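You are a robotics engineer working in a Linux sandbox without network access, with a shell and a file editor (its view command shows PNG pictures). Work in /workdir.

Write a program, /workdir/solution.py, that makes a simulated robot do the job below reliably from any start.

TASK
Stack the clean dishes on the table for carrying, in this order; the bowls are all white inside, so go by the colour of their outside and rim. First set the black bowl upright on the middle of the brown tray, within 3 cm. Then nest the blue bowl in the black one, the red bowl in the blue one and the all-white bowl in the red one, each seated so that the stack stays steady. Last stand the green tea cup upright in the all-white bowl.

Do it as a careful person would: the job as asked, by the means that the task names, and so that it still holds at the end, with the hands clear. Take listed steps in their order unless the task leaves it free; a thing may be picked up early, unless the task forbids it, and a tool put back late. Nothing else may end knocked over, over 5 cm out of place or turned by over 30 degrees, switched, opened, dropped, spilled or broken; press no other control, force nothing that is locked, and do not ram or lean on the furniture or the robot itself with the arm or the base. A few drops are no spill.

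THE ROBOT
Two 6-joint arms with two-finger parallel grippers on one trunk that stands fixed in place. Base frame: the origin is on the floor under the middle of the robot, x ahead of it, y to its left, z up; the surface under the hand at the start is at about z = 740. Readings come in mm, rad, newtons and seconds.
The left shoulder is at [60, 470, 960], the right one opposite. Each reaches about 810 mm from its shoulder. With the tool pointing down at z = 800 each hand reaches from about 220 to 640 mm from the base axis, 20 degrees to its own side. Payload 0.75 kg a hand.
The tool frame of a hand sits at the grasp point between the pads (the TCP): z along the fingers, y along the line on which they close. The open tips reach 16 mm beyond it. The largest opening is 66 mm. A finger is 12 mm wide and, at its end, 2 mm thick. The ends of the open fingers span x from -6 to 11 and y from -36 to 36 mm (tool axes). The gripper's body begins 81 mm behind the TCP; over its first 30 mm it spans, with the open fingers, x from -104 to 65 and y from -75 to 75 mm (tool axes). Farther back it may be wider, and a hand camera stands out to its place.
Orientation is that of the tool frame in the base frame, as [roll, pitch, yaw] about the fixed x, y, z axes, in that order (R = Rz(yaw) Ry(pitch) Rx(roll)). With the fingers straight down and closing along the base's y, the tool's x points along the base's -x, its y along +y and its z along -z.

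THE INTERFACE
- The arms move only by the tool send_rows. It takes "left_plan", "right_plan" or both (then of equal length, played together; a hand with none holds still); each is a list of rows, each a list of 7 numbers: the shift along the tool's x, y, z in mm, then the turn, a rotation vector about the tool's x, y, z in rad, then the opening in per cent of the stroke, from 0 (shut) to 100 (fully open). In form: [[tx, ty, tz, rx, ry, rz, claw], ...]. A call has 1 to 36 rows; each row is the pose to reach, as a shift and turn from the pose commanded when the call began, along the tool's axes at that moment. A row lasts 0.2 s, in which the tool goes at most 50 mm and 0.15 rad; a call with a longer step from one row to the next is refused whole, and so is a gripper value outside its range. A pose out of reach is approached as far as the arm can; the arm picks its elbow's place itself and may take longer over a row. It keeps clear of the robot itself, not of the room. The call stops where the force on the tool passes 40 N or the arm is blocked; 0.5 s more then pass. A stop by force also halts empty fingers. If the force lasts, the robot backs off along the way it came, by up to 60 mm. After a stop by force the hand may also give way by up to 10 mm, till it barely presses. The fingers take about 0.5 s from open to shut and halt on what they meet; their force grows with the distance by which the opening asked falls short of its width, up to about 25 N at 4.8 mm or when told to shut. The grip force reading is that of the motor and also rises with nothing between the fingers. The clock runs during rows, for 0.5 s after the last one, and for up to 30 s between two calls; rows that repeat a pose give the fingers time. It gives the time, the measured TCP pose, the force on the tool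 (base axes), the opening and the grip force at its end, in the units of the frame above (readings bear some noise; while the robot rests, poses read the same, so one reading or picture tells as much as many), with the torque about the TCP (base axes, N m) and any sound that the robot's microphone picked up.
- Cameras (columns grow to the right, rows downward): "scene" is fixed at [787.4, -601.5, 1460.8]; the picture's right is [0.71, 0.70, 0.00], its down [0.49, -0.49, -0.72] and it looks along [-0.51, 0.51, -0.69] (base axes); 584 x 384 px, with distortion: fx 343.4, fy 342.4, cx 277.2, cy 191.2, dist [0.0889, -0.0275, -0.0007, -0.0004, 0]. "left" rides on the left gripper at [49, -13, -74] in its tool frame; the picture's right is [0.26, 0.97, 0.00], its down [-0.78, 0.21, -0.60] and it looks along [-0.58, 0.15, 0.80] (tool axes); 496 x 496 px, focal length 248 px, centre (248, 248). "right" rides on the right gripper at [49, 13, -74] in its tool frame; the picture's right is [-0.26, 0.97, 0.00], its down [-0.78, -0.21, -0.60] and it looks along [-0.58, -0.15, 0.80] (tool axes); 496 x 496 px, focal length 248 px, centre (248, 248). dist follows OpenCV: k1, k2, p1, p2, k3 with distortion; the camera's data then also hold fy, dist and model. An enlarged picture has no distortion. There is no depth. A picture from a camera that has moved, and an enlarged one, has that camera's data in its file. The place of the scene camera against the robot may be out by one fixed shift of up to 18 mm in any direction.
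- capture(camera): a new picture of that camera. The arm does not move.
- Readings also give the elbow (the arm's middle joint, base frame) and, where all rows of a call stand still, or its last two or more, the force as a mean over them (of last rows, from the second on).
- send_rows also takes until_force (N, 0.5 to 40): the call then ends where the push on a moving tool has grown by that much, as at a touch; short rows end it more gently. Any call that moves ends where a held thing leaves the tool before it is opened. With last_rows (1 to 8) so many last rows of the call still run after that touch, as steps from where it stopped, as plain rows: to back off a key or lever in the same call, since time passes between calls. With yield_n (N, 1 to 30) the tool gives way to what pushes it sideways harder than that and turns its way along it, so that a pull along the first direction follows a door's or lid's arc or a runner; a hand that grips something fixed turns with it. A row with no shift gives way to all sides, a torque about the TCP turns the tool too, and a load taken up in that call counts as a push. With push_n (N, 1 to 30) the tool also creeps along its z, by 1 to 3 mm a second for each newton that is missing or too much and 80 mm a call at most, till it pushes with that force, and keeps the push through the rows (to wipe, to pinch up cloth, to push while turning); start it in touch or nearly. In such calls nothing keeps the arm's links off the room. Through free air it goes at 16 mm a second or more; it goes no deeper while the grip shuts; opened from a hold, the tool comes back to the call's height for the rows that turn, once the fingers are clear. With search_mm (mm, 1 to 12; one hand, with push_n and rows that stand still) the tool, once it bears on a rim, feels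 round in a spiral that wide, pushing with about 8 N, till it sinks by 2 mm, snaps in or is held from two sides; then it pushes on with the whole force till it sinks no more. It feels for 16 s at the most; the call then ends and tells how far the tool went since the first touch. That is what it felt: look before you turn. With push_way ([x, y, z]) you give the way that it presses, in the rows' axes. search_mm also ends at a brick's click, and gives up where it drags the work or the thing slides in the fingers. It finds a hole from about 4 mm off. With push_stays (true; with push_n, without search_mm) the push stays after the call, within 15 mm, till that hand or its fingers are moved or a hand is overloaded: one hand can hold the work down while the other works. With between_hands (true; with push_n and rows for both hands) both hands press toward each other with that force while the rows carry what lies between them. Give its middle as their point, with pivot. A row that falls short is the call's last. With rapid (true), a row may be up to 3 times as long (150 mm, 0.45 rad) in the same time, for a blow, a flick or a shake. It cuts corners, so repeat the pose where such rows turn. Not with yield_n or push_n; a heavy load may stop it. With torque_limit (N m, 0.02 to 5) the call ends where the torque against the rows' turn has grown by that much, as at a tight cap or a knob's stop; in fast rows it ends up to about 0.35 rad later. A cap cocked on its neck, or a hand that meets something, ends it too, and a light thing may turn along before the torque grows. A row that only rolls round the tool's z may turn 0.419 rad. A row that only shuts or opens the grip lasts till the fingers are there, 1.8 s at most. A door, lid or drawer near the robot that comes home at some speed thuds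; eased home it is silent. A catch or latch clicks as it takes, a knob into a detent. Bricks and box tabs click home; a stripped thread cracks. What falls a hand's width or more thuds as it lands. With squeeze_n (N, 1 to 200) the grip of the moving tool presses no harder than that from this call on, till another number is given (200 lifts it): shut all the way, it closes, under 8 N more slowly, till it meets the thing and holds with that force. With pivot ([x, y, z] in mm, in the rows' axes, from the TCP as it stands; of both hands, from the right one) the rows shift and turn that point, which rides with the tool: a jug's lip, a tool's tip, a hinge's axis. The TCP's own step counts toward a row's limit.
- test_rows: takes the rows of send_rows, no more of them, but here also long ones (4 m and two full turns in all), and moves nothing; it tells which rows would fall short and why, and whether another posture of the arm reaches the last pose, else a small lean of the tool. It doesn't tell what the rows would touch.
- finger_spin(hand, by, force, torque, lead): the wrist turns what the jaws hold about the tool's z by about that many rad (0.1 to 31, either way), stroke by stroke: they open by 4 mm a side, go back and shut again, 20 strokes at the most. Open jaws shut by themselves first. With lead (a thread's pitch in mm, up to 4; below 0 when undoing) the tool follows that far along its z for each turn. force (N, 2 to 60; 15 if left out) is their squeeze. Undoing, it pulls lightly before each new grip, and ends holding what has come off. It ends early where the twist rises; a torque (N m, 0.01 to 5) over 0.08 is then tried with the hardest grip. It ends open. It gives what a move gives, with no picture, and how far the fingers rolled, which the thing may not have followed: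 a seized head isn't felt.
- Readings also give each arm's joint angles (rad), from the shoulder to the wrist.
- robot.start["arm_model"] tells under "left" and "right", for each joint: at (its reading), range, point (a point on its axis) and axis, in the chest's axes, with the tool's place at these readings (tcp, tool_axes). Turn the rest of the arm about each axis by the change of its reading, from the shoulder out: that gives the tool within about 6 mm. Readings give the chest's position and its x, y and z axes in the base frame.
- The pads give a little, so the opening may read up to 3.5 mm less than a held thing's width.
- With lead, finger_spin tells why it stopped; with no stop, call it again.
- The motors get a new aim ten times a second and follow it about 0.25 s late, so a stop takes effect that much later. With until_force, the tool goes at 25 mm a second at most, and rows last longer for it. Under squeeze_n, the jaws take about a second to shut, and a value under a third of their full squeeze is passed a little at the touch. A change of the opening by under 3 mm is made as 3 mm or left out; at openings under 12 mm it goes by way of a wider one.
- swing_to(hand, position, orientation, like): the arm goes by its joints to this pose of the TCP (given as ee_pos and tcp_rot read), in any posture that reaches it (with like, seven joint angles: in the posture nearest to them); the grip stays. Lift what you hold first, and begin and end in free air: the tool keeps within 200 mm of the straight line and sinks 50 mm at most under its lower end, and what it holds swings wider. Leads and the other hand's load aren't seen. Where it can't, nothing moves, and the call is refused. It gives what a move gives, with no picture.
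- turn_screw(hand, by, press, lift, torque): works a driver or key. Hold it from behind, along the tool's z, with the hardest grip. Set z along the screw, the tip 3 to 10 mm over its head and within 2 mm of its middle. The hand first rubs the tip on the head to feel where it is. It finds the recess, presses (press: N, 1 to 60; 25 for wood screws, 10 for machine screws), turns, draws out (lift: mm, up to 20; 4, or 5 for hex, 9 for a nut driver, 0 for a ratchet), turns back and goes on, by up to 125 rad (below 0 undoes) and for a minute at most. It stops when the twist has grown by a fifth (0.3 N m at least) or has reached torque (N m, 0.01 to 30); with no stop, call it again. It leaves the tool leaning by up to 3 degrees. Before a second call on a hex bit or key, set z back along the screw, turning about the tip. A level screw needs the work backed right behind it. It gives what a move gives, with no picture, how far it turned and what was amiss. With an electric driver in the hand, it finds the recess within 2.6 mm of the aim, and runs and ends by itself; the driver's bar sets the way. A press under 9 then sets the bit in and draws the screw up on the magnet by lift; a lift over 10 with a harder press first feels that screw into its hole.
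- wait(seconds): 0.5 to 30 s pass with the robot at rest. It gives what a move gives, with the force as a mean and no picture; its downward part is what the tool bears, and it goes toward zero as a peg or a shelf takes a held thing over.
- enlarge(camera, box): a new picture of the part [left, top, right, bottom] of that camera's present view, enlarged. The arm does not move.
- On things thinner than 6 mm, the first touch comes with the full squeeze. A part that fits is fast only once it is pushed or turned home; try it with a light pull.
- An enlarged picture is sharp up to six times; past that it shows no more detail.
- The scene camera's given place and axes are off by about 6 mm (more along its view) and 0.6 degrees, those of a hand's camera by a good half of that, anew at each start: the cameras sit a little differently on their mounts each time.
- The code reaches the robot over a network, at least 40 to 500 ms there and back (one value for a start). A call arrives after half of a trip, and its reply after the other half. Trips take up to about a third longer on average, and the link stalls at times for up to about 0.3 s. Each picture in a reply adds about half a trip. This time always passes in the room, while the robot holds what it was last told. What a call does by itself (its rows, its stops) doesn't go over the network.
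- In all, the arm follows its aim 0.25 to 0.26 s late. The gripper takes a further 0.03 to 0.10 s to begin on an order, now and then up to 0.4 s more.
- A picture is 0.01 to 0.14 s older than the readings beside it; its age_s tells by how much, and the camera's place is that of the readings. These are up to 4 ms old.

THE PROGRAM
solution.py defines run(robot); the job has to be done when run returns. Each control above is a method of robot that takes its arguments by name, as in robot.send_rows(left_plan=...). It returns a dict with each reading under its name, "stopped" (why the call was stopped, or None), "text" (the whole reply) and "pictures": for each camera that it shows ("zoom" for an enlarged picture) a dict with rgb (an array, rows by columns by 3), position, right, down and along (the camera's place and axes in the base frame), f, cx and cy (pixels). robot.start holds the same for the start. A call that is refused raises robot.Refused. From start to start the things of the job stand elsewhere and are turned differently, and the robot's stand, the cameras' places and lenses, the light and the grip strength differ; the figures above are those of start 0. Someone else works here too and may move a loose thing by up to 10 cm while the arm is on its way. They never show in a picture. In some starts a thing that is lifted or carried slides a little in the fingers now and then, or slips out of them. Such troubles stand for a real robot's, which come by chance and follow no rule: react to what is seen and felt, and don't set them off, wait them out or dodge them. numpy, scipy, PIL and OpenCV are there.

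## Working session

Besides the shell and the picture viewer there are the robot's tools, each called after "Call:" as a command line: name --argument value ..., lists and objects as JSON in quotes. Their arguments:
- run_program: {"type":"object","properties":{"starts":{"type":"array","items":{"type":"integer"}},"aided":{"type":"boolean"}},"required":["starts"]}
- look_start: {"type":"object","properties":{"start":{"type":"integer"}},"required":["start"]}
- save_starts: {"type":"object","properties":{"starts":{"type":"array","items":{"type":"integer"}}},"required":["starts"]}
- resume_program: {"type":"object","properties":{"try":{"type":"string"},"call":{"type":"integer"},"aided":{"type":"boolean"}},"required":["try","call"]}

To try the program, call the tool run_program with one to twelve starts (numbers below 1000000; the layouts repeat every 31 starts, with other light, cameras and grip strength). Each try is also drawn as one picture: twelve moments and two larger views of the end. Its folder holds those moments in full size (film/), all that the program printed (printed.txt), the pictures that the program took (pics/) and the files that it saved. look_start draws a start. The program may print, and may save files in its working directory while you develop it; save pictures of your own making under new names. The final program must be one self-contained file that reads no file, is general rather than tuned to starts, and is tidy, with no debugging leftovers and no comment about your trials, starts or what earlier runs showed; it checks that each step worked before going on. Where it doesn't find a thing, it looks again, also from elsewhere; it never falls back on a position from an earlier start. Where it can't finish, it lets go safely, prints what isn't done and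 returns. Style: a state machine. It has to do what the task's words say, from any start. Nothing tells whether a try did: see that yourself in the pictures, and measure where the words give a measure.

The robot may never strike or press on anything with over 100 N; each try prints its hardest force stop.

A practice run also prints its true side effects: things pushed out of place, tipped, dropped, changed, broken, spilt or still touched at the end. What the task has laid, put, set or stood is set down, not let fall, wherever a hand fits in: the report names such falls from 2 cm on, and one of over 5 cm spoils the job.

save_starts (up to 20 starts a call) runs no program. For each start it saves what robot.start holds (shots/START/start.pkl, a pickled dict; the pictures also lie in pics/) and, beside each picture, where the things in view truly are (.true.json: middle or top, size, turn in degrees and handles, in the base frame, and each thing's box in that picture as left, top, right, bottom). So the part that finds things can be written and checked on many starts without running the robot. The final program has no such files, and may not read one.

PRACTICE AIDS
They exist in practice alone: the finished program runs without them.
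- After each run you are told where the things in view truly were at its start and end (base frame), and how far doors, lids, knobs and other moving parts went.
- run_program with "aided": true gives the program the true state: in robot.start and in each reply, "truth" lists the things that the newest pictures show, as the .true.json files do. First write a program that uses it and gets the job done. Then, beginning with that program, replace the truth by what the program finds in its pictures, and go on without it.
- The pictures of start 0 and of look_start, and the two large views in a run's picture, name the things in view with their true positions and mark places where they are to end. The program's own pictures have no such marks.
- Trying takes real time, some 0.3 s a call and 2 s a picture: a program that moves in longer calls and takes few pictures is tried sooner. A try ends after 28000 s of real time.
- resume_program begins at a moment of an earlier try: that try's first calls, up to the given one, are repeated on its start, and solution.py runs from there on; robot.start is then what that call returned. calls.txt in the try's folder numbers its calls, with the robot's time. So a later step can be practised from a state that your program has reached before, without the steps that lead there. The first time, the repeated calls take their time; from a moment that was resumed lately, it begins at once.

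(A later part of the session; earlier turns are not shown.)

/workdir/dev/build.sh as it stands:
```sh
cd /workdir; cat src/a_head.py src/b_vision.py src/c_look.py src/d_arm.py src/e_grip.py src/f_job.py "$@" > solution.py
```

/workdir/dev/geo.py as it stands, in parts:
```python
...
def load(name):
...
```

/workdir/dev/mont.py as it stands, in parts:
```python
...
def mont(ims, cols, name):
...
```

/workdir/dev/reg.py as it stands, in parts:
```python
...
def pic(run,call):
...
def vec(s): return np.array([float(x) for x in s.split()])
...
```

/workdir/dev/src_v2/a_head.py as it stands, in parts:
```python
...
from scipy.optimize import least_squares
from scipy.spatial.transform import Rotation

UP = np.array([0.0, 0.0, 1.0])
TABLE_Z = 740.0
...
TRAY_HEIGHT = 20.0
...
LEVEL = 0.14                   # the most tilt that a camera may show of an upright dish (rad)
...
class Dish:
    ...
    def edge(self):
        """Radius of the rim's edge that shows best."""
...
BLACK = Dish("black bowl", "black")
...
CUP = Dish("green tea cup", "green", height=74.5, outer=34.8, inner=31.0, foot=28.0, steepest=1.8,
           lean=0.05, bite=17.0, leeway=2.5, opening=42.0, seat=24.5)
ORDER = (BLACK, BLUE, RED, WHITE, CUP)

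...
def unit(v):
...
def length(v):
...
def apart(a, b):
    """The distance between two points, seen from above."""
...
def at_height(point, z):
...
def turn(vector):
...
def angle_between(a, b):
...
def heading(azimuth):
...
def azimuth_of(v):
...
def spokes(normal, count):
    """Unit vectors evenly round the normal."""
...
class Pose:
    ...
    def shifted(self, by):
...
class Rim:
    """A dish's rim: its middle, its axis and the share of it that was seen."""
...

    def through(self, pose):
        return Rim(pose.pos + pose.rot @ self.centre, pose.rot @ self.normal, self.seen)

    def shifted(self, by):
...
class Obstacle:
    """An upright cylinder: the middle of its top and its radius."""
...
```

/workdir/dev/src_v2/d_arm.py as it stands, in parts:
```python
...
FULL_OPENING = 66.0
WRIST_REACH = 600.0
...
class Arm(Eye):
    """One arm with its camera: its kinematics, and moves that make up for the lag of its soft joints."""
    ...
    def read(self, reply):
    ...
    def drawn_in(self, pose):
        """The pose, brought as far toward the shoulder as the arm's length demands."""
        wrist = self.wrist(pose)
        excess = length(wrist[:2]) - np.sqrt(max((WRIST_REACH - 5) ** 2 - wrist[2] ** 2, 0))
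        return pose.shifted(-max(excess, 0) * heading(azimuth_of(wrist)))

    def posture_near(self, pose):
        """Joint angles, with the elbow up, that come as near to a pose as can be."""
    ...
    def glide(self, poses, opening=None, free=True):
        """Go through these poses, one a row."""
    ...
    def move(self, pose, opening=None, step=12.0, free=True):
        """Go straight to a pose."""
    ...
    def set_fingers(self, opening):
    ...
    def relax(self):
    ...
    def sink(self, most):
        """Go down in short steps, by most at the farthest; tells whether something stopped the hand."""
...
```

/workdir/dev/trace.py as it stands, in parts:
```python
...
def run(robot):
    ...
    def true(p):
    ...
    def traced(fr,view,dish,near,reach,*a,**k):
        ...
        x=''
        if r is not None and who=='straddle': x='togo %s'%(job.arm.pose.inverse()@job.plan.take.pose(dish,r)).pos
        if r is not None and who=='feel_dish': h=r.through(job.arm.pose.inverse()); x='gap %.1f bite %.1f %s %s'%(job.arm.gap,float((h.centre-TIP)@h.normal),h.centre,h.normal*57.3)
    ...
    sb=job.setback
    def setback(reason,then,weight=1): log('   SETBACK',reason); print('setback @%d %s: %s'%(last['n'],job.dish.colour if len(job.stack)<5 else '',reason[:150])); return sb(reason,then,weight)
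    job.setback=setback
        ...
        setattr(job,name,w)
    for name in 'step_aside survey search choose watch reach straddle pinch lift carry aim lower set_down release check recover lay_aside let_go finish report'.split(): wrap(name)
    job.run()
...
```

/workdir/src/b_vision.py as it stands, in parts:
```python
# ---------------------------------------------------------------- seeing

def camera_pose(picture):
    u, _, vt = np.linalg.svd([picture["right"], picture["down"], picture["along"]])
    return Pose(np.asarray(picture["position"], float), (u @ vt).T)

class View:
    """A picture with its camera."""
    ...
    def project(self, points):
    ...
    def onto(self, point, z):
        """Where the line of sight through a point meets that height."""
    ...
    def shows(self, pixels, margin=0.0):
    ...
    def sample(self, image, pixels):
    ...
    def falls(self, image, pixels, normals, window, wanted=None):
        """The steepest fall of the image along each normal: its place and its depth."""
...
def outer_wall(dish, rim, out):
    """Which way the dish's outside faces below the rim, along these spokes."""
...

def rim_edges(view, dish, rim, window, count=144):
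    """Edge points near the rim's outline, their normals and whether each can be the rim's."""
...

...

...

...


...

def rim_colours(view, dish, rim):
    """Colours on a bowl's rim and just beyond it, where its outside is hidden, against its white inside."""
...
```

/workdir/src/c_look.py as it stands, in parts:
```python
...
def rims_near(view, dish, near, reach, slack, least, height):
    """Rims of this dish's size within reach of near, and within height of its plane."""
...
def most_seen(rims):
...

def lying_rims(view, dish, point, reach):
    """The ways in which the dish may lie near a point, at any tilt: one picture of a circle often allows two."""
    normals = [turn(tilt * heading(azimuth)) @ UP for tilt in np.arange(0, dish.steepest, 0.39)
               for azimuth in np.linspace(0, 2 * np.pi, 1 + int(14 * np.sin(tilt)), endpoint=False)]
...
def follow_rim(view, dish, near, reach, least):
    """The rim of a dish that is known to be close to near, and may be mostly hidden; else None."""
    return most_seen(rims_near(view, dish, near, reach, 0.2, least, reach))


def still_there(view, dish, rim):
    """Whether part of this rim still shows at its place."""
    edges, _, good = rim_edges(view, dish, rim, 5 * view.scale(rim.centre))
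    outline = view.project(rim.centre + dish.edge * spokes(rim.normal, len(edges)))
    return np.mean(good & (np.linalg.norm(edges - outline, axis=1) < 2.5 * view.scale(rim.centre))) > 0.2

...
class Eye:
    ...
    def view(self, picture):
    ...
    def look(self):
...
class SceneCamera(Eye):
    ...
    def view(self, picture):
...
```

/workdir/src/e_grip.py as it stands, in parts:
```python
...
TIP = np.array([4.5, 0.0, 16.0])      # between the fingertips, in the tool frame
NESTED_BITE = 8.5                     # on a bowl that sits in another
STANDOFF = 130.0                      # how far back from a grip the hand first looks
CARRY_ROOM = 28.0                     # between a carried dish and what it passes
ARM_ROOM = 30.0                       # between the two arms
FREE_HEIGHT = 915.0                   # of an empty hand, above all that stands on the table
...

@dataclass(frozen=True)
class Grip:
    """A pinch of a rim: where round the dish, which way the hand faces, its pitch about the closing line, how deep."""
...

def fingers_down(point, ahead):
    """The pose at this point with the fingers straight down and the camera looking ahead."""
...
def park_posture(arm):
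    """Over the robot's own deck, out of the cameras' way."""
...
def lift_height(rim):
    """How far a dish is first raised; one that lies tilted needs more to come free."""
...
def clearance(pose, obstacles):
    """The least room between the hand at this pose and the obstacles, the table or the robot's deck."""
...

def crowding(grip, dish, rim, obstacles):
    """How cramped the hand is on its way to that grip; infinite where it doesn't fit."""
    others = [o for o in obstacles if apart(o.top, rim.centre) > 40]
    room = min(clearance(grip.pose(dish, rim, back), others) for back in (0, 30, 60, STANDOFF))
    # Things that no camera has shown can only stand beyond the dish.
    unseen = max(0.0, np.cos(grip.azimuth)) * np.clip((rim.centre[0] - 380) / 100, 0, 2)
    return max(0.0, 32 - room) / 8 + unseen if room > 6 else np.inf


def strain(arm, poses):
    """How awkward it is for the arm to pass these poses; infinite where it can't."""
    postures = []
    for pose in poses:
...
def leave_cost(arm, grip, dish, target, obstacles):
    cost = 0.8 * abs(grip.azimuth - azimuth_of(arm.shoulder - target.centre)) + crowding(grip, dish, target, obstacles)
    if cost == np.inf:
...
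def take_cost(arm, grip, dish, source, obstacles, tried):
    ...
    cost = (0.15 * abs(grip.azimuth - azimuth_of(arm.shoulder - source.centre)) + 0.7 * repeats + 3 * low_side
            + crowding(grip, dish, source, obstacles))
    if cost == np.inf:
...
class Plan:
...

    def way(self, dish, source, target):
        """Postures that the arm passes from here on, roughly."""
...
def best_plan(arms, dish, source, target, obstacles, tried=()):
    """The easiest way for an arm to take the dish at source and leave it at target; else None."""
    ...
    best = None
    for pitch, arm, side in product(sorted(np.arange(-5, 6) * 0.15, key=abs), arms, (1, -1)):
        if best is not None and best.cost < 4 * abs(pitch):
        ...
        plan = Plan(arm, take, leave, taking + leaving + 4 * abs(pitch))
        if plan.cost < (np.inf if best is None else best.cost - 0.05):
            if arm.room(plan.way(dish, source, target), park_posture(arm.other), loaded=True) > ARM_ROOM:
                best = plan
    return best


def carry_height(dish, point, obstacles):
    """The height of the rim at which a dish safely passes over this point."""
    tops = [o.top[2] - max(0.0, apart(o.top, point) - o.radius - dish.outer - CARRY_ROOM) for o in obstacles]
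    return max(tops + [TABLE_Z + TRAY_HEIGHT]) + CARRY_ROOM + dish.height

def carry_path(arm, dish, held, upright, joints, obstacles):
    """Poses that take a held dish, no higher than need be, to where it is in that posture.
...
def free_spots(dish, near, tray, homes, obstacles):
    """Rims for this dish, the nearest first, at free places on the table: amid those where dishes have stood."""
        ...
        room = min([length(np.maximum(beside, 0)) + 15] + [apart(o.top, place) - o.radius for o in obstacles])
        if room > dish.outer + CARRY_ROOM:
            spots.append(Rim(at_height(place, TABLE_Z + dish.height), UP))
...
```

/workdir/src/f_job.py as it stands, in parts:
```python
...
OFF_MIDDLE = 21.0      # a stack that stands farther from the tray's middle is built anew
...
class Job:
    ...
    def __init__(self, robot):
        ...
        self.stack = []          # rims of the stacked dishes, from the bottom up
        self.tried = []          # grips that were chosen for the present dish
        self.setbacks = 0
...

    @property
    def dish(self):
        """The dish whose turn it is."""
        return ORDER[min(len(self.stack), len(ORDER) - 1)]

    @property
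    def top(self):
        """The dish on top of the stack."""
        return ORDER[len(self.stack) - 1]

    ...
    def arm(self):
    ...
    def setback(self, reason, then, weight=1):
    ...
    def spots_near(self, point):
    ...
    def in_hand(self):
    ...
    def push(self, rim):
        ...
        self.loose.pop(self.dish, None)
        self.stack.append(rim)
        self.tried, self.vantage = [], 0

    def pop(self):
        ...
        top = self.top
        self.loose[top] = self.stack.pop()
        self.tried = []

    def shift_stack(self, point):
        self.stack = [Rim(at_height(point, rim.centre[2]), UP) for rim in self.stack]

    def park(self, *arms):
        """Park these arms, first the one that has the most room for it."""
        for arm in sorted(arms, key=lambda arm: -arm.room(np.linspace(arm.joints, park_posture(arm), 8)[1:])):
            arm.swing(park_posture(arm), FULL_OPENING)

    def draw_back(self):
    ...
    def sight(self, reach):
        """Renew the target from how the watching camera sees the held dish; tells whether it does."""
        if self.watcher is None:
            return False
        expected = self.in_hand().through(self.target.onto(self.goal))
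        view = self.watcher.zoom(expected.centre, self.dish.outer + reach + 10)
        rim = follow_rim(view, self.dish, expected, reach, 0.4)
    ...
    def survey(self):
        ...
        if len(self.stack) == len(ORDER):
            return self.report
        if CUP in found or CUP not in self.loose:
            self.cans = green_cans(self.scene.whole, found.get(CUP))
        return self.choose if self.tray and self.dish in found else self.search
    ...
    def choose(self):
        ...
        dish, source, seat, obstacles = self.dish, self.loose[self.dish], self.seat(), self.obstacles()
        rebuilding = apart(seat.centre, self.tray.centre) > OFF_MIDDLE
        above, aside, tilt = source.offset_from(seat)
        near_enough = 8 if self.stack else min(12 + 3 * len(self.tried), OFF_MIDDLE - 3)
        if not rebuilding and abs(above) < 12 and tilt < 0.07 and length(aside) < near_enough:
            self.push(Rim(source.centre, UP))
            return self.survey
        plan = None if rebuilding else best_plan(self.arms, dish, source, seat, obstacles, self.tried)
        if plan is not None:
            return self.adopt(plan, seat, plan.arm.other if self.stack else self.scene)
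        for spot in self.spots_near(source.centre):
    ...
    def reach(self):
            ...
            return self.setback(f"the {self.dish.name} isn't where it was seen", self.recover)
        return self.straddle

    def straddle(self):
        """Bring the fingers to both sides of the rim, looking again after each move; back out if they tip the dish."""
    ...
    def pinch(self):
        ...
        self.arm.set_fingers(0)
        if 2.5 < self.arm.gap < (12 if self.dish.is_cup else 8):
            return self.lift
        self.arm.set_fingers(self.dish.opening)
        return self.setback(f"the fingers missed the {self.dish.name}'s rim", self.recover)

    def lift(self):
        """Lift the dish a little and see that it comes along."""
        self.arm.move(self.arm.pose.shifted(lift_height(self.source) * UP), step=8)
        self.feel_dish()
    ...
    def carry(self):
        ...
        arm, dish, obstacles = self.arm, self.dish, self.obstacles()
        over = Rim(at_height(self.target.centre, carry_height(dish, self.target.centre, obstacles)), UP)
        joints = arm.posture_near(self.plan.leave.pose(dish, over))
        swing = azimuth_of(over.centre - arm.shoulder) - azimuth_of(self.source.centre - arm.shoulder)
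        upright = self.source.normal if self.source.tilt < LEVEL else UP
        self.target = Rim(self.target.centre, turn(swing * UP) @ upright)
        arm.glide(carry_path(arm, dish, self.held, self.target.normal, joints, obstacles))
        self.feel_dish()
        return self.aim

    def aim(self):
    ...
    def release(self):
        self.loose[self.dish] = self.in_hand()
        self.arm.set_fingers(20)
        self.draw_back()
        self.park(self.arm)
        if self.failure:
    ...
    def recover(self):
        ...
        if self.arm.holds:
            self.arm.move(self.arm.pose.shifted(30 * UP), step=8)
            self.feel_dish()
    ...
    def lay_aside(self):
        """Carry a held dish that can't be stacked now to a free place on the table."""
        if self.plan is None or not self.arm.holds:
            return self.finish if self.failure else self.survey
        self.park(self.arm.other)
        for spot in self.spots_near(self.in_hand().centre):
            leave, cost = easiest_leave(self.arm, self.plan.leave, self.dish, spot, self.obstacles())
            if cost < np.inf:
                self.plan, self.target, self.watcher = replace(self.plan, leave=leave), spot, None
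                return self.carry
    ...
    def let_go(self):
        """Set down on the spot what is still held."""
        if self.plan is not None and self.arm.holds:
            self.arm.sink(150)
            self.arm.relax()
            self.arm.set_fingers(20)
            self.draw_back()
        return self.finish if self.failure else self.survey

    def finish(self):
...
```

```bash
cd /workdir/dev && grep -h "lying green" ../runs/020_start133/trace.txt | grep "TRUE \[" | head -8 | cut -c1-150; grep -h "lying green" ../runs/018_start72/trace.txt | grep "TRUE \[" | sed -n '1,40p' | cut -c1-150 | awk 'NR%3==1' | head -8; cat > t36.py <<'EOF'
from reg import *
ims=[]
for run,c in [('019_start108',218),('019_start108',237),('019_start108',240),('019_start108',243),('019_start108',251),('019_start108',283)]:
    v=View(pic(run,c)); g=(v.green>12); ys,xs=np.nonzero(g); cy,cx=int(np.median(ys)),int(np.median(xs)); h=130 if c!=283 else 248
    def crop(im): return cv2.resize(cv2.getRectSubPix(np.clip(im,0,255).astype(np.uint8),(2*h,2*h),(cx,cy) if c!=283 else (248,248)),(260,260))
    ims.append((crop(v.rgb),crop(np.dstack([128+3*v.green]*3))))
mont([a for a,b in ims]+[b for a,b in ims],6,'m.png')
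EOF
python t36.py
```

```text
   #224 lying green at [ 540. -110.  800.] [] 6.1s TRUE [489 -87 771]t87y-108
   #232 lying green at [ 330. -110.  800.] [] 3.8s TRUE [325 -87 822]t0y-110 [325 -87 808]t0y70
   #239 lying green at [ 574. -111.  800.] ['[458. -70. 777.] n[-97.  25.  -0.] s0.94'] 0.2s TRUE [489 -87 771]t87y-108
   #252 lying green at [304. -89. 876.] [] 2.3s TRUE [325 -87 822]t0y-110 [325 -87 808]t0y70
   #254 lying green at [458. -70. 800.] [] 5.5s TRUE [489 -87 771]t87y-108
   #258 lying green at [ 540. -110.  800.] [] 5.5s TRUE [489 -87 771]t87y-108
   #266 lying green at [ 330. -110.  800.] [] 3.8s TRUE [325 -87 822]t0y-110 [325 -87 808]t0y70
   #273 lying green at [304. -89. 876.] ['[463. -68. 772.] n[-96.  27.   2.] s0.62'] 2.5s TRUE [489 -87 771]t87y-108
   #205 lying green at [407. -82. 881.] [] 1.9s TRUE [391 -76 827]t3y-157 [390 -76 807]t0y104
   #214 lying green at [407. -82. 881.] [] 4.4s TRUE [391 -76 827]t3y-157 [390 -76 807]t0y104
   #224 lying green at [407. -82. 881.] [] 1.9s TRUE [391 -76 827]t3y-157 [390 -76 807]t0y104
   #233 lying green at [545. -70. 800.] ['[681. -17. 770.] n[94. 34.  4.] s0.97'] 2.8s TRUE [625 -27 771]t87y119
```

View /workdir/dev/m.png

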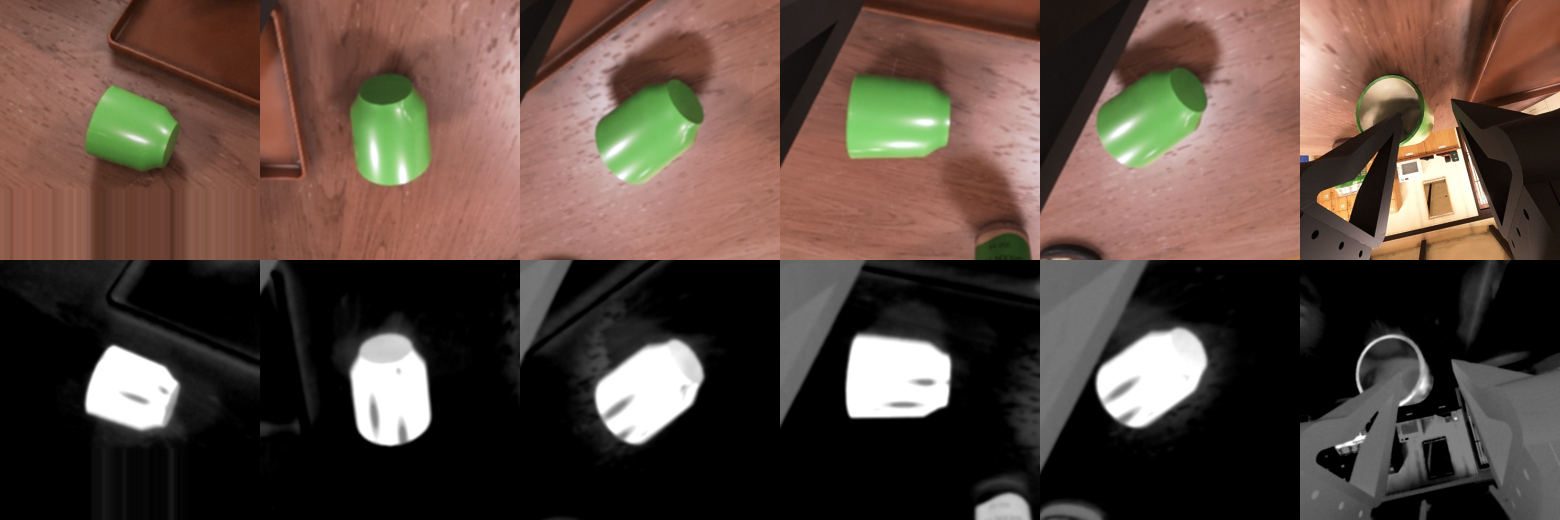

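```bash
cd /workdir && python - <<'EOF'
p='src/b_vision.py'; s=open(p).read()
a=s.index("def rim_edges("); b=s.index("def rim_colours(")
new='''def rim_edges(view, dish, rim, window):
    """Points round the rim, the edges found near them, their normals and whether each can be the rim's."""
    out = spokes(rim.normal, OUTLINE_POINTS)
    points = rim.centre + dish.edge * out
    pixels, normals = view.normals(points, np.cross(rim.normal, out), out)
    if dish.is_cup:
        edges, fall = view.falls(-view.green, pixels, normals, window)
        return points, edges, normals, (fall > 9) & (view.sample(view.green, edges + 1.5 * normals) > 2)

    wall = outer_wall(dish, rim, out)
    white = view.white * np.clip(1 - wall[:, 2:], 0.65, 1)        # an inside that faces down lies in shade

    def like_rim(places):
        """White china lies within; or, where that is in shade, it gives way to a much darker glaze."""
        within, beyond = (places + step * normals[:, None] for step in (-2.8, 1.8))
        pale = view.sample(view.pale, within)
        china = np.clip((pale / white - 0.4) / 0.3, 0, 1) * view.sample(view.grey, within)
        glaze = np.clip((0.75 - view.sample(view.pale, beyond) / (pale + 1)) / 0.25, 0, 1) * (pale > 0.3 * white)
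        return china if dish.colour == "white" else np.maximum(china, 0.7 * glaze)

    edges, fall = view.falls(view.pale, pixels, normals, window, like_rim)
    good = (fall > 0.07 * view.white) & (like_rim(edges[:, None])[:, 0] > 0.3)
    if dish.colour == "white":
        # Where the white outer wall shows below the rim, its lower outline is the stronger edge.
        facing = np.sum(wall * unit(view.pos - points), axis=1)
        good &= (facing < 0.02) | (facing * 22 * view.scale(rim.centre) > 2 * window + 2)
    return points, edges, normals, good


def body_edges(view, dish, rim, window):
    """The same for the outline of the cup's whole green body."""
    out = spokes(rim.normal, 48)
    rings = np.vstack([rim.centre - depth * rim.normal + radius * out for depth, radius in CUP_PROFILE])
    corners = ConvexHull(view.project(rings)).vertices
    loop = rings[np.r_[corners, corners[0]]]
    along = np.r_[0, np.cumsum(np.linalg.norm(np.diff(view.project(loop), axis=0), axis=1))]
    stations = np.linspace(0, along[-1], OUTLINE_POINTS, endpoint=False)
    points, ahead = (np.transpose([np.interp(stations + step, along, v) for v in loop.T]) for step in (0, 0.5))
    pixels, normals = view.normals(points, unit(ahead - points), unit(points - points.mean(0)))
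    edges, fall = view.falls(view.green, pixels, normals, window)
    inside, outside = (view.sample(view.green, edges + step * normals) for step in (-2.5, 2.5))
    return points, edges, normals, (fall > 9) & (inside > 4) & (outside < 4)


def fit_rim(view, dish, guess, slack=0.2, first=9.0, outline=rim_edges):
    """Fit the dish's outline to the picture; slack is how far its axis may be from the guess's (rad)."""
    rim = guess
    across = spokes(guess.normal, 4)[:2]
    x = np.r_[guess.centre, 0.0, 0.0]
    scale = view.scale(guess.centre) * dish.edge / BLACK.edge

    def unpack(x):
        return Rim(x[:3], unit(guess.normal + x[3:] @ across))

    def misfit(x):
        motion = rim.onto(unpack(x))
        return np.sum((view.project(points @ motion.rot.T + motion.pos) - edges) * normals, axis=1)[good]

    for window in np.maximum(np.array([first, first, first / 2, 2.5, 1.5, 1.2]) * scale, 2.0):
        rim = unpack(x)
        points, edges, normals, good = outline(view, dish, rim, window)
        if good.mean() < 1 / 8:
            return None
        soft = max(0.15 * window, 0.35)
        x = least_squares(lambda x: np.r_[misfit(x), soft * x[3:] / slack, soft * (x[:3] - guess.centre) / 60],
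                          x, loss="cauchy", f_scale=soft, x_scale=[1, 1, 1, 0.02, 0.02], max_nfev=12).x
    return replace(unpack(x), seen=float(np.sum(np.abs(misfit(x)) < max(0.45 * scale, 0.6))) / OUTLINE_POINTS)


def body_guesses(view):
    """Ways in which the cup may lie on its side on the table, where the picture has a green patch of its size."""
    for patch in cv2.findContours((view.green > 4).astype(np.uint8), cv2.RETR_EXTERNAL, cv2.CHAIN_APPROX_SIMPLE)[0]:
        moments = cv2.moments(cv2.convexHull(patch))
        if moments["m00"] < 100:
            continue
        pixel = np.array([moments["m10"], moments["m01"]]) / moments["m00"]
        sight = np.r_[(pixel - view.middle) / view.focal, 1.0] @ view.axes
        middle = view.onto(view.pos + sight, TABLE_Z + CUP.inner)
        if sight[2] < -0.2 and 0.6 < moments["m00"] / (CUP.height * view.scale(middle)) ** 2 < 1.7:
            for azimuth in np.linspace(0, 2 * np.pi, 8, endpoint=False):
                yield Rim(middle + CUP.height / 2 * heading(azimuth), unit(heading(azimuth) + CUP.lean * UP))


'''
s=s[:a]+new+s[b:]
s=s.replace("# ---------------------------------------------------------------- seeing\n","# ---------------------------------------------------------------- seeing\n\nOUTLINE_POINTS = 144\n\n")
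open(p,'w').write(s)
p='src/a_head.py'; s=open(p).read()
s=s.replace("from scipy.spatial.transform","from scipy.spatial import ConvexHull\nfrom scipy.spatial.transform")
s=s.replace("ORDER = (BLACK,","CUP_PROFILE = ((0.0, 34.8), (59.0, 31.5), (74.5, 22.0))      # depths below its rim, and its radius there\nORDER = (BLACK,")
open(p,'w').write(s)
p='src/c_look.py'; s=open(p).read()
s=s.replace('''    edges, _, good = rim_edges(view, dish, rim, 5 * view.scale(rim.centre))
    outline = view.project(rim.centre + dish.edge * spokes(rim.normal, len(edges)))
    return np.mean(good & (np.linalg.norm(edges - outline, axis=1)''','''    points, edges, _, good = rim_edges(view, dish, rim, 5 * view.scale(rim.centre))
    return np.mean(good & (np.linalg.norm(edges - view.project(points), axis=1)''')
open(p,'w').write(s)
EOF
cd dev; cat > t37.py <<'EOF'
from reg import *
import lib,time
def lyingpics():
    out=[]
    for f in sorted(glob.glob('/workdir/runs/0[12]*/trace.txt')):
        run=f.split('/')[-2]; seen=set()
        for l in open(f):
            m=re.match(r'\s+#(\d+) (lying|reach|straddle) green .*TRUE \[([^\]]*)\]t(8\d)y(-?\d+)',l)
            if m:
                P=pic(run,int(m[1])); k=(tuple((P['position']/20).round()),m[3][:2],m[2],round(P['cx']/40))
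                if k not in seen: seen.add(k); out.append((run,int(m[1]),m[2],vec(m[3]),int(m[5])))
    return out
if __name__=='__main__':
  ims=[]; F=[]
  for run,call,who,c,yaw in lyingpics():
    v=View(pic(run,call)); t=time.time(); fits=[r for r in (fit_rim(v,CUP,g,.3,14,body_edges) for g in body_guesses(v)) if r]; fits.sort(key=lambda r:-r.seen)
    if not fits: print(run,call,who,'none',v.shows(v.project(c),20)); continue
    r=fits[0]; other=[q.seen for q in fits if angle_between(q.normal,r.normal)>.3]
    print(run,call,who,(r.centre-37.2*r.normal-c).round(),'az %.0f tilt %.0f seen %.2f other %.2f'%(np.degrees(azimuth_of(r.normal)),np.degrees(r.tilt),r.seen,max(other+[0])),'%.1fs'%(time.time()-t)); F.append((run,call,r))
  pickle.dump([(a,b,r.centre,r.normal,r.seen) for a,b,r in F],open('body.pkl','wb'))
EOF
python t37.py
```

```text
018_start35 198 lying [-8. 11. -1.] az 67 tilt 83 seen 0.87 other 0.44 0.6s
018_start35 215 reach [-2. -4.  3.] az 68 tilt 88 seen 0.68 other 0.46 0.6s
018_start35 217 straddle [-1. -1.  4.] az 68 tilt 89 seen 0.41 other 0.15 0.6s
018_start35 219 straddle [-4. -2.  7.] az 85 tilt 68 seen 0.24 other 0.21 0.6s
018_start72 233 lying [20. -6. -5.] az 21 tilt 85 seen 0.78 other 0.41 0.6s
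018_start72 245 lying [20. -6. -4.] az 21 tilt 85 seen 0.78 other 0.46 0.6s
018_start74 279 lying [-8. 13.  2.] az -77 tilt 84 seen 0.81 other 0.38 0.6s
018_start74 285 reach none True
018_start74 287 straddle none True
018_start74 289 straddle none True
019_start108 218 lying [11.  6.  7.] az -80 tilt 91 seen 0.86 other 0.84 0.6s
019_start108 220 lying [11.  6.  8.] az -80 tilt 91 seen 0.89 other 0.44 0.6s
019_start108 237 lying [ 17. -12.   2.] az -75 tilt 84 seen 0.83 other 0.43 0.6s
019_start108 240 lying [13. -5.  3.] az -72 tilt 86 seen 0.74 other 0.44 0.6s
019_start108 243 lying [ 5. -4. -6.] az -73 tilt 85 seen 0.81 other 0.53 1.0s
019_start108 247 lying [ 1. 11. -5.] az -75 tilt 85 seen 0.62 other 0.45 1.0s
019_start108 251 lying [18. -7.  4.] az -74 tilt 85 seen 0.72 other 0.57 1.1s
019_start108 277 lying [-15. -55.  12.] az 96 tilt 97 seen 0.51 other 0.45 0.5s
019_start108 281 reach [-4.  7.  0.] az -76 tilt 88 seen 0.65 other 0.57 0.5s
019_start108 283 straddle none True
019_start108 285 straddle [ 3.  4. -2.] az -75 tilt 86 seen 0.49 other 0.31 0.5s
019_start108 301 lying [11.  6.  8.] az -80 tilt 91 seen 0.86 other 0.41 0.5s
019_start108 320 lying [7. 5. 1.] az -73 tilt 87 seen 0.86 other 0.44 0.5s
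019_start108 323 lying [-1. 15. -7.] az -75 tilt 86 seen 0.63 other 0.49 1.0s
019_start108 326 lying [-11.   0.  -4.] az -73 tilt 88 seen 0.78 other 0.49 1.0s
019_start108 359 lying [-3. 11. -5.] az -74 tilt 86 seen 0.61 other 0.40 1.0s
019_start108 363 lying [10. -9. -0.] az -72 tilt 88 seen 0.85 other 0.42 0.5s
019_start108 367 lying [18. -7.  5.] az -73 tilt 85 seen 0.72 other 0.44 1.0s
019_start108 400 reach [-5.  5. -1.] az -76 tilt 85 seen 0.69 other 0.49 0.5s
019_start108 402 straddle [ -0. -17.  -1.] az 126 tilt 105 seen 0.32 other 0.28 0.5s
019_start108 404 straddle [-1.  2. -1.] az -74 tilt 81 seen 0.77 other 0.40 0.5s
019_start108 408 straddle [-3.  2.  2.] az -77 tilt 91 seen 0.49 other 0.43 0.5s
019_start108 410 straddle [ -2. -24.   7.] az 119 tilt 105 seen 0.38 other 0.31 0.4s
020_start133 224 lying [-24.   5.  -0.] az 162 tilt 91 seen 0.87 other 0.42 1.0s
020_start133 239 lying [5. 8. 7.] az 165 tilt 87 seen 0.83 other 0.38 0.5s
020_start133 254 lying [-23.   5.   1.] az 162 tilt 90 seen 0.84 other 0.46 0.5s
020_start133 273 lying [ 46. -21. -86.] az -20 tilt 75 seen 0.47 other 0.36 0.4s
020_start133 288 lying [-24.   7.  -3.] az 161 tilt 93 seen 0.88 other 0.44 0.5s
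020_start133 307 lying [ 20.   1. -32.] az -21 tilt 79 seen 0.43 other 0.39 0.4s
```

```bash
cd /workdir/dev && cat > t38.py <<'EOF'
from reg import *
import lib
F=[(View(pic(a,b)),Rim(c,n)) for a,b,c,n,s in pickle.load(open('body.pkl','rb')) if s>.6]
for prof in [((0,34.8),(59,31.5),(74.5,22.)),((0,34.8),(57,32.),(74.5,21.)),((.5,34.6),(56,31.8),(74.5,20.5)),((.5,34.6),(58,31.8),(74.5,20.5))]:
    lib.CUP_PROFILE=prof; D=[];S=[]
    for v,g in F:
        r=fit_rim(v,CUP,g,.3,6,body_edges); p,e,n,good=body_edges(v,CUP,r,4.); S.append([r.seen,np.degrees(r.tilt)])
        res=np.sum((e-v.project(p))*n,1)/v.scale(r.centre); D+=list(zip(((r.centre-p)@r.normal)[good],res[good]))
    D=np.array(D); print(prof,np.mean(S,0)); print('  ',' '.join('%d:%.1f'%(a,np.median(D[(D[:,0]>=a)&(D[:,0]<b),1])) for a,b in zip([-1,1,10,20,30,40,50,55,59,63,67,71,74],[1,10,20,30,40,50,55,59,63,67,71,74,76])))
EOF
python t38.py
```

```text
((0, 34.8), (59, 31.5), (74.5, 22.0)) [ 0.77 86.74]
   -1:0.0 1:-0.3 10:0.0 20:0.0 30:0.0 40:0.0 50:0.0 55:-0.3 59:-0.9 63:-1.1 67:-1.0 71:-0.3 74:0.3
((0, 34.8), (57, 32.0), (74.5, 21.0)) [ 0.75 86.92]
   -1:0.0 1:0.0 10:0.0 20:0.0 30:-0.2 40:-0.3 50:-0.3 55:-0.3 59:-0.3 63:-0.3 67:0.0 71:0.7 74:0.7
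((0.5, 34.6), (56, 31.8), (74.5, 20.5)) [ 0.75 87.12]
   -1:0.0 1:-0.3 10:-0.3 20:-0.3 30:-0.3 40:-0.3 50:-0.3 55:-0.3 59:0.0 63:-0.3 67:0.0 71:0.8 74:0.6
((0.5, 34.6), (58, 31.8), (74.5, 20.5)) [ 0.73 86.7 ]
   -1:0.0 1:0.0 10:-0.2 20:-0.2 30:-0.2 40:-0.3 50:-0.3 55:-0.4 59:-0.6 63:-0.6 67:0.0 71:1.0 74:0.8
```

```bash
cd /workdir && sed -i 's/^CUP_PROFILE = .*/CUP_PROFILE = ((0.0, 34.7), (56.5, 31.7), (74.5, 22.0))      # depths below its rim, and its radius there/' src/a_head.py && cd dev && grep -h -A1 "^CHOOSE" ../runs/018_start{35,74}/trace.txt | grep green | cut -c1-60; cat > t39.py <<'EOF'
from lib import *
import time
class R: pass
r=R(); r.start=pickle.load(open('/workdir/shots/0/start.pkl','rb')); arms=[]; arms+=[Arm(r,h,arms) for h in('left','right')]
for b in arms: b.joints=park_posture(b)
seat=Rim(np.array([330,-60,885.]),UP); ob=[Obstacle(np.array([330,-60,860.]),58)]
t=time.time()
print('heading from the direction to the shoulder:',np.arange(-180,180,30))
for p in [(310,-345),(430,-345),(550,-345),(550,-200),(260,180),(350,190),(440,190),(590,165)]:
    p=np.r_[p,774.]; a=min(arms,key=lambda a:apart(a.shoulder,p)); o=[]
    for h in np.arange(-180,180,30):
        n=heading(azimuth_of(a.shoulder-p)+np.radians(h)); pl=best_plan(arms,CUP,Rim(p+37*n,unit(n+.05*UP)),seat,ob)
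        o.append('   -   ' if pl is None else '%s%4.1f/%d'%(pl.arm.name[0],pl.cost,round(abs(pl.take.pitch)/.15)))
    print(p[:2],' '.join(o))
print((time.time()-t)/96)
EOF
python t39.py
```

```text
    green left az 115/122 f1 p0.25 c1.2 tray [323.4  57.7 76
   SETBACK no hand can carry the green tea cup
    green left az 296/123 f1 p-0.75 c8.4 tray [323.4  57.7 7
    green right az -121/-119 f-1 p0.25 c1.2 tray [310.9 -26.
    green right az -181/-119 f-1 p0.50 c8.5 tray [310.9 -26.
heading from the direction to the shoulder: [-180 -150 -120  -90  -60  -30    0   30   60   90  120  150]
[ 310. -345.] r 5.6/5 r 6.1/5 r 5.5/5 r 7.2/5    -       -       -    r 5.9/5 r 4.5/3 r 4.1/3 r 4.2/4 r 4.6/5
[ 430. -345.]    -       -    r 6.6/5 r 5.1/5 r 6.6/5 r 5.8/5    -    r 5.8/5 r 4.4/3 r 4.1/3 r 5.1/5    -   
[ 550. -345.]    -       -       -    r 6.8/5 r 4.8/4 r 6.4/5    -    r 6.0/5 r 4.4/3 r 6.2/5    -       -   
[ 550. -200.]    -       -       -    r 9.1/5 r 7.8/5 r 7.8/5    -    r 5.8/5 r 4.5/3 r 5.8/5    -       -   
[260. 180.]    -    l 5.9/5 l 5.5/5 l 4.4/3 l 4.7/3 l 6.2/5    -       -       -       -       -       -   
[350. 190.]    -       -    l 5.6/5 l 4.6/3 l 4.8/3 l 6.2/4    -       -    l 8.2/5 l 6.6/4 l 8.9/5    -   
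[440. 190.]    -       -    l 6.1/5 l 6.0/5 l 4.8/3 l 6.2/5    -    l 6.4/5 l 5.2/4 l 6.8/4    -       -   
[590. 165.]    -       -       -    l 6.5/5 l 6.0/3 l 5.7/4    -    l 6.7/4 l 7.5/3 l10.0/5    -       -   
1.1978891516725223
```

```bash
cd /workdir && python - <<'EOF'
def sub(p,old,new,n=1):
    s=open(p).read(); assert s.count(old)>=1,(p,old); open(p,'w').write(s.replace(old,new) if n==0 else s.replace(old,new,n))
p='src/b_vision.py'; s=open(p).read()
a=s.index("def body_guesses("); b=s.index("def rim_colours(")
s=s[:a]+'''def green_patches(view):
    """Where the cup's middle is, if a green patch of the right size in the picture is the cup lying on the table."""
    for patch in cv2.findContours((view.green > 4).astype(np.uint8), cv2.RETR_EXTERNAL, cv2.CHAIN_APPROX_SIMPLE)[0]:
        moments = cv2.moments(cv2.convexHull(patch))
        if moments["m00"] > 100:
            pixel = np.array([moments["m10"], moments["m01"]]) / moments["m00"]
            sight = np.r_[(pixel - view.middle) / view.focal, 1.0] @ view.axes
            middle = view.onto(view.pos + sight, TABLE_Z + CUP.inner)
            if sight[2] < -0.2 and 0.6 < moments["m00"] / (CUP.height * view.scale(middle)) ** 2 < 1.7:
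                yield middle


'''+s[b:]
open(p,'w').write(s)

sub('src/a_head.py','''    def through(self, pose):''','''    @property
    def on_edge(self):
        """Whether it stands on edge, as that of a cup on its side does."""
        return abs(self.tilt - np.pi / 2) < 0.3

    def through(self, pose):''')
sub('src/a_head.py','''@dataclass
class Tray:''','''def cup_on_side(middle, azimuth):
    """The rim of the cup when it lies there with its mouth to that side."""
    return Rim(middle + CUP.height / 2 * heading(azimuth), unit(heading(azimuth) + CUP.lean * UP))


@dataclass
class Tray:''')

p='src/c_look.py'
sub(p,'''def lying_rims(view, dish, point, reach):
    """The ways in which the dish may lie near a point, at any tilt: one picture of a circle often allows two."""
''','''def lying_cup(view, azimuths, least, guesses=()):
    """The cup on its side, with its mouth to about one of those sides, by the outline of its body; else None."""
    guesses = chain(guesses, (cup_on_side(middle, azimuth) for middle in green_patches(view) for azimuth in azimuths))
    fits = (fit_rim(view, CUP, guess, 0.3, 16.0, body_edges) for guess in guesses)
    return most_seen(rim for rim in fits if rim is not None and rim.seen > least and rim.on_edge)


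def lying_rims(view, dish, point, reach):
    """The ways in which the dish may lie near a point, at any tilt: one picture of a circle often allows two."""
    cup = lying_cup(view, np.arange(8) * np.pi / 4, 0.65) if dish.is_cup else None
    if cup is not None:
        return [cup]
''')
sub(p,'''    return most_seen(rims_near(view, dish, near, reach, 0.2, least, reach))
''','''    if near.on_edge and dish.is_cup and near.normal @ unit(view.pos - near.centre) < 0.4:
        return lying_cup(view, [azimuth_of(near.normal)], least, [near])
    return most_seen(rims_near(view, dish, near, reach, 0.2, least, reach))
''')

p='src/d_arm.py'
sub(p,'''        """The pose, brought as far toward the shoulder as the arm's length demands."""
        wrist = self.wrist(pose)
        excess = length(wrist[:2]) - np.sqrt(max((WRIST_REACH - 5) ** 2 - wrist[2] ** 2, 0))
''','''        """The pose, brought so far toward the shoulder that an arm at full stretch is stretched no more."""
        wrist, longest = self.wrist(pose), np.clip(length(self.wrist(self.pose)), WRIST_REACH - 35, WRIST_REACH - 5)
        excess = length(wrist[:2]) - np.sqrt(max(longest ** 2 - wrist[2] ** 2, 0))
''')

p='src/e_grip.py'
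sub(p,'''def fingers_down(''','''class Clasp(Grip):
    """A grip across the lying cup where it is narrow enough; its azimuth is counted from the cup's top."""

    def pose(self, dish, rim, back=0.0):
        side = turn(self.azimuth * rim.normal) @ unit(np.cross(UP, rim.normal))
        down, closing = np.cross(side, rim.normal), self.facing * side
        rot = turn(closing * self.pitch) @ np.c_[np.cross(closing, down), closing, down]
        return Pose(rim.centre - self.bite * rim.normal - rot @ (TIP + (back - 9) * UP), rot)


def fingers_down(''')
sub(p,'''def crowding(grip, dish, rim, obstacles):
    """How cramped the hand is on its way to that grip; infinite where it doesn't fit."""
    others = [o for o in obstacles if apart(o.top, rim.centre) > 40]
    room = min(clearance(grip.pose(dish, rim, back), others) for back in (0, 30, 60, STANDOFF))
    # Things that no camera has shown can only stand beyond the dish.
    unseen = max(0.0, np.cos(grip.azimuth)) * np.clip((rim.centre[0] - 380) / 100, 0, 2)
    return max(0.0, 32 - room) / 8 + unseen if room > 6 else np.inf
''','''def crowding(grip, dish, rim, obstacles):
    """How cramped the hand is on its way to that grip; infinite where it doesn't fit."""
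    others = [o for o in obstacles if apart(o.top, rim.centre) > 40]
    room = min(clearance(grip.pose(dish, rim, back), others) for back in (0, 30, 60, STANDOFF))
    return max(0.0, 32 - room) / 8 if room > 6 else np.inf


def rim_cost(grip, dish, rim, obstacles):
    """Crowding, and the risk of things that no camera has shown: they can only stand beyond the dish."""
    unseen = max(0.0, np.cos(grip.azimuth)) * np.clip((rim.centre[0] - 380) / 100, 0, 2)
    return unseen + crowding(grip, dish, rim, obstacles)
''')
sub(p,"target.centre)) + crowding(grip, dish, target, obstacles)","target.centre)) + rim_cost(grip, dish, target, obstacles)")
sub(p,"            + crowding(grip, dish, source, obstacles))","            + rim_cost(grip, dish, source, obstacles))")
sub(p,"product(sorted(np.arange(-5, 6) * 0.15, key=abs), arms, (1, -1))","product(PITCHES, arms, (1, -1))")
sub(p,"STANDOFF = 130.0","CLASP_BITE = 49.0                     # from the lying cup's rim to where the fingers fit round it\nPITCHES = sorted(np.arange(-5, 6) * 0.15, key=abs)\nSTANDOFF = 130.0")
sub(p,'''def carry_height(''','''def easiest_clasp(arm, grip, rim, obstacles):
    """That clasp, rolled round the lying cup so that the hand gets there most easily, and the cost of this."""
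    def cost(grip):
        poses = [grip.pose(CUP, rim, STANDOFF), grip.pose(CUP, rim), grip.pose(CUP, rim.shifted(70 * UP))]
        return 3 * abs(grip.azimuth) + crowding(grip, CUP, rim, obstacles) + strain(arm, poses)

    grips = (replace(grip, azimuth=azimuth) for azimuth in (0.0, 0.2, -0.2, 0.4, -0.4))
    return min(((grip, cost(grip)) for grip in grips), key=lambda pair: pair[1])


def turning_plan(arms, source, spots, seat, obstacles):
    """A plan to clasp the lying cup and lay it where its rim is easily taken, and that place; else None."""
    grips = [(arm, *easiest_clasp(arm, Clasp(0.0, facing, pitch, CLASP_BITE), source, obstacles))
             for pitch, arm, facing in product(PITCHES, arms, (1, -1))]
    grips = sorted((grip for grip in grips if grip[2] < np.inf), key=lambda grip: grip[2] + 2 * abs(grip[1].pitch))[:8]
    for swerve, spot in product((1.05, -1.05), spots):
        taker = min(arms, key=lambda arm: apart(arm.shoulder, spot.centre))
        azimuth = azimuth_of(taker.shoulder - spot.centre) - taker.mirror * swerve
        target = cup_on_side(at_height(spot.centre, TABLE_Z + CUP.outer), azimuth)
        for arm, take, taking in grips:
            leave, leaving = easiest_clasp(arm, take, target, obstacles)
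            plan = Plan(arm, take, leave, taking + leaving)
            if leaving < 6 and plan.has_room(CUP, source, target):
                onward = best_plan([taker], CUP, target, seat, obstacles)
                if onward is not None and onward.cost < AWKWARD - 1:
                    return plan, target
                break
    return None


def carry_height(''')
sub(p,'''    def way(self, dish, source, target):''','''    @property
    def clasps(self):
        return isinstance(self.take, Clasp)

    def has_room(self, dish, source, target):
        """Whether the way leads past the other arm, when that is parked."""
        return self.arm.room(self.way(dish, source, target), park_posture(self.arm.other), loaded=True) > ARM_ROOM

    def way(self, dish, source, target):''')
sub(p,'''        if plan.cost < (np.inf if best is None else best.cost - 0.05):
            if arm.room(plan.way(dish, source, target), park_posture(arm.other), loaded=True) > ARM_ROOM:
                best = plan
''','''        if plan.cost < (np.inf if best is None else best.cost - 0.05) and plan.has_room(dish, source, target):
            best = plan
''')
sub(p,"ARM_ROOM = 30.0","AWKWARD = 8.0                         # the cost from which on a plan is better avoided\nARM_ROOM = 30.0")
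sub(p,'''    tops = [o.top[2] - max(0.0, apart(o.top, point) - o.radius - dish.outer - CARRY_ROOM) for o in obstacles]
    return max(tops + [TABLE_Z + TRAY_HEIGHT]) + CARRY_ROOM + dish.height''','''    tops = [o.top[2] - max(0.0, apart(o.top, point) - o.radius - dish.outer - CARRY_ROOM) for o in obstacles]
    return max(tops + [TABLE_Z + TRAY_HEIGHT - 8]) + CARRY_ROOM + dish.height''')
sub(p,"CARRY_ROOM = 28.0","CARRY_ROOM = 35.0")
sub(p,"if room > dish.outer + CARRY_ROOM:","if room > dish.outer + 28:")

p='src/f_job.py'
sub(p,'''        self.tried = []          # grips''','''        self.dish = ORDER[0]     # the dish that is being dealt with
        self.tried = []          # grips''')
sub(p,'''    @property
    def dish(self):
        """The dish whose turn it is."""
        return ORDER[min(len(self.stack), len(ORDER) - 1)]

''','''    @property
    def due(self):
        """The dish whose turn it is."""
        return ORDER[len(self.stack)]

''')
sub(p,'''        self.stack.append(rim)
        self.tried, self.vantage = [], 0
''','''        self.stack.append(rim)
''')
sub(p,'''        self.loose[top] = self.stack.pop()
        self.tried = []
''','''        self.loose[top] = self.stack.pop()

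    def take_up_next(self):
        """Turn to the dish that is due, or first to one that has come to lie in its way."""
        in_way = [dish for dish in reversed(ORDER[len(self.stack) + 1:])
                  if self.tray and dish in self.loose and apart(self.loose[dish].centre, self.seat().centre) < 80 + dish.outer]
        dish = next(iter(in_way), self.due)
        if dish != self.dish:
            self.dish, self.tried, self.vantage = dish, [], 0
''')
sub(p,'''            return self.report
        if CUP in found''','''            return self.report
        self.take_up_next()
        if CUP in found''')
sub(p,'''        rebuilding = apart(seat.centre, self.tray.centre) > OFF_MIDDLE
''','''        straight = dish == self.due and apart(seat.centre, self.tray.centre) <= OFF_MIDDLE
''')
sub(p,"if not rebuilding and abs(above)","if straight and abs(above)")
sub(p,'''        plan = None if rebuilding else best_plan(self.arms, dish, source, seat, obstacles, self.tried)
        if plan is not None:
''','''        plan = best_plan(self.arms, dish, source, seat, obstacles, self.tried) if straight else None
        if dish.is_cup and source.on_edge and (plan is None or plan.cost > AWKWARD):
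            turning = turning_plan(self.arms, source, self.spots_near(source.centre), seat, obstacles)
            if turning is not None:
                return self.adopt(*turning, None)
        if plan is not None:
''')
sub(p,'''        return self.straddle

''','''        return self.clasp if self.plan.clasps else self.straddle

    def clasp(self):
        """Lower the wide open fingers round the lying cup, which rolls into the middle between them."""
        arm, grip = self.arm, self.plan.take
        for back in (50, 50, 24, 0, 0):
            arm.move(grip.pose(CUP, self.source, back), step=6, free=back > 30)
            self.source = follow_rim(arm.look(), CUP, self.source, 15, 0.3) or self.source
        return self.pinch

''')
sub(p,'''        if 2.5 < self.arm.gap < (12 if self.dish.is_cup else 8):
            return self.lift
        self.arm.set_fingers(self.dish.opening)
        return self.setback(f"the fingers missed the {self.dish.name}'s rim", self.recover)''','''        if self.arm.gap > 56 if self.plan.clasps else 2.5 < self.arm.gap < (12 if self.dish.is_cup else 8):
            return self.lift
        self.arm.set_fingers(FULL_OPENING if self.plan.clasps else self.dish.opening)
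        return self.setback(f"the fingers missed the {self.dish.name}", self.recover)''')
sub(p,"self.arm.move(self.arm.pose.shifted(lift_height(self.source) * UP), step=8)","self.arm.move(self.arm.drawn_in(self.arm.pose.shifted(lift_height(self.source) * UP)), step=8)")
sub(p,'''        over = Rim(at_height(self.target.centre, carry_height(dish, self.target.centre, obstacles)), UP)
        joints = arm.posture_near(self.plan.leave.pose(dish, over))
        swing = azimuth_of(over.centre - arm.shoulder) - azimuth_of(self.source.centre - arm.shoulder)
        upright = self.source.normal if self.source.tilt < LEVEL else UP
        self.target = Rim(self.target.centre, turn(swing * UP) @ upright)
        arm.glide(carry_path(arm, dish, self.held, self.target.normal, joints, obstacles))
        self.feel_dish()
        return self.aim
''','''        over = at_height(self.target.centre, carry_height(dish, self.target.centre, obstacles))
        joints = arm.posture_near(self.plan.leave.pose(dish, Rim(over, self.target.normal if self.plan.clasps else UP)))
        if not self.plan.clasps:
            swing = azimuth_of(over - arm.shoulder) - azimuth_of(self.source.centre - arm.shoulder)
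            upright = self.source.normal if self.source.tilt < LEVEL else UP
            self.target = Rim(self.target.centre, turn(swing * UP) @ upright)
        arm.glide(carry_path(arm, dish, self.held, self.target.normal, joints, obstacles))
        self.feel_dish()
        return self.lay_down if self.plan.clasps else self.aim

    def lay_down(self):
        """Bring the clasped cup to just above the table."""
        self.arm.move(self.in_hand().onto(self.target.shifted(22 * UP)) @ self.arm.pose, step=8)
        return self.let_go
''')
sub(p,'''        self.arm.set_fingers(20)
        self.draw_back()
        self.park(self.arm)''','''        self.arm.set_fingers(min(self.arm.gap + 17, FULL_OPENING))
        self.draw_back()
        self.park(self.arm)''')
sub(p,'''            self.arm.move(self.arm.pose.shifted(30 * UP), step=8)''','''            self.arm.move(self.arm.drawn_in(self.arm.pose.shifted(30 * UP)), step=8)''')
sub(p,'''        self.park(self.arm.other)
        for spot''','''        if self.watcher is None:
            return self.carry
        self.park(self.arm.other)
        for spot''')
sub(p,'''        if self.plan is not None and self.arm.holds:
            self.arm.sink(150)
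            self.arm.relax()
            self.arm.set_fingers(20)
            self.draw_back()
        return self.finish if self.failure else self.survey
''','''        if self.plan is None or not self.arm.holds:
            return self.finish if self.failure else self.survey
        self.watcher = None
        self.arm.sink(150)
        self.arm.relax()
        return self.release
''')
p='dev/trace.py'
sub(p,"'step_aside survey","'clasp lay_down step_aside survey")
sub(p,"who=='straddle'","who in('straddle','clasp')")
sub(p,"job.dish.colour if len(job.stack)<5 else ''","job.dish.colour",0)
EOF
sh dev/build.sh dev/trace.py; cd dev; cat > t40.py <<'EOF'
from lib import *
import time
from multiprocessing import Pool
class R: pass
r=R(); r.start=pickle.load(open('/workdir/shots/0/start.pkl','rb')); arms=[]; arms+=[Arm(r,h,arms) for h in('left','right')]
for b in arms: b.joints=park_posture(b)
def one(k):
    rng=np.random.default_rng(k); s=k%20
    T=json.load(open(f'/workdir/shots/{s}/pics/000_scene.true.json'))['things']; tr=[t for t in T if 'tray' in t['name']][0]; T.remove(tr)
    tray=Tray(np.r_[tr['centre'][:2],760.],np.radians(tr['yaw'])); homes=[np.array(t['centre']) for t in T[:5]]
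    seat=Rim(at_height(tray.centre,885.),UP); ob=[Obstacle(at_height(tray.centre,860.),58)]+[Obstacle(np.r_[t['centre'][:2],862.],45) for t in T if 'can' in t['name']]
    while True:
        p=at_height(tray.centre+(homes[4]-tray.centre)*rng.uniform(0,1)+rng.normal(size=3)*55,773)
        if min(apart(p,o.top)-o.radius for o in ob)>38: break
    src=cup_on_side(p,rng.uniform(0,7)); t=time.time()
    pl=best_plan(arms,CUP,src,seat,ob)
    if pl and pl.cost<=AWKWARD: return 'rim',pl.cost,p,time.time()-t
    tp=turning_plan(arms,src,free_spots(CUP,p,tray,homes,ob),seat,ob)
    if tp: return 'clasp',tp[0].cost,p,time.time()-t
    return ('awk' if pl else 'none'),pl.cost if pl else 0,np.r_[p[:2],apart(p,tray.centre),np.degrees(azimuth_of(src.normal)),np.degrees(azimuth_of(tray.centre-p))],time.time()-t
with Pool(2) as P: O=P.map(one,range(160))
for k in ('rim','clasp','awk','none'):
    o=[x for x in O if x[0]==k]; print(k,len(o),np.percentile([x[1] for x in o]+[0],[50,90,100]),'t',np.percentile([x[3] for x in o]+[0],[50,100]))
    if k in('awk','none'): print(*[x[2].round() for x in o])
EOF
OMP_NUM_THREADS=1 timeout 570 python t40.py
```

```text
rim 50 [5.46 7.07 7.88] t [1.22 1.55]
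clasp 101 [ 6.57  8.89 10.66] t [2.42 6.34]
awk 1 [4.52 8.13 9.04] t [0.76 1.53]
[ 639.   39.  281.  164. -179.]
none 8 [0. 0. 0.] t [1.3  1.97]
[213. -32. 124.  38. -12.] [ 664.   98.  341. -169.  180.] [676. -56. 318. 164. 179.] [ 618.  -15.  245.   96. -167.] [ 642.   45.  285. -154. -178.] [698.   4. 340. -57. 165.] [654.  41. 289. -11. 169.] [216.  70. 112. 140. -30.]
```

Call:
save_starts --starts '[133]'

```text
shots/133: start.pkl, pics/000_scene.true.json, pics/000_right.true.json, pics/000_left.true.json
```

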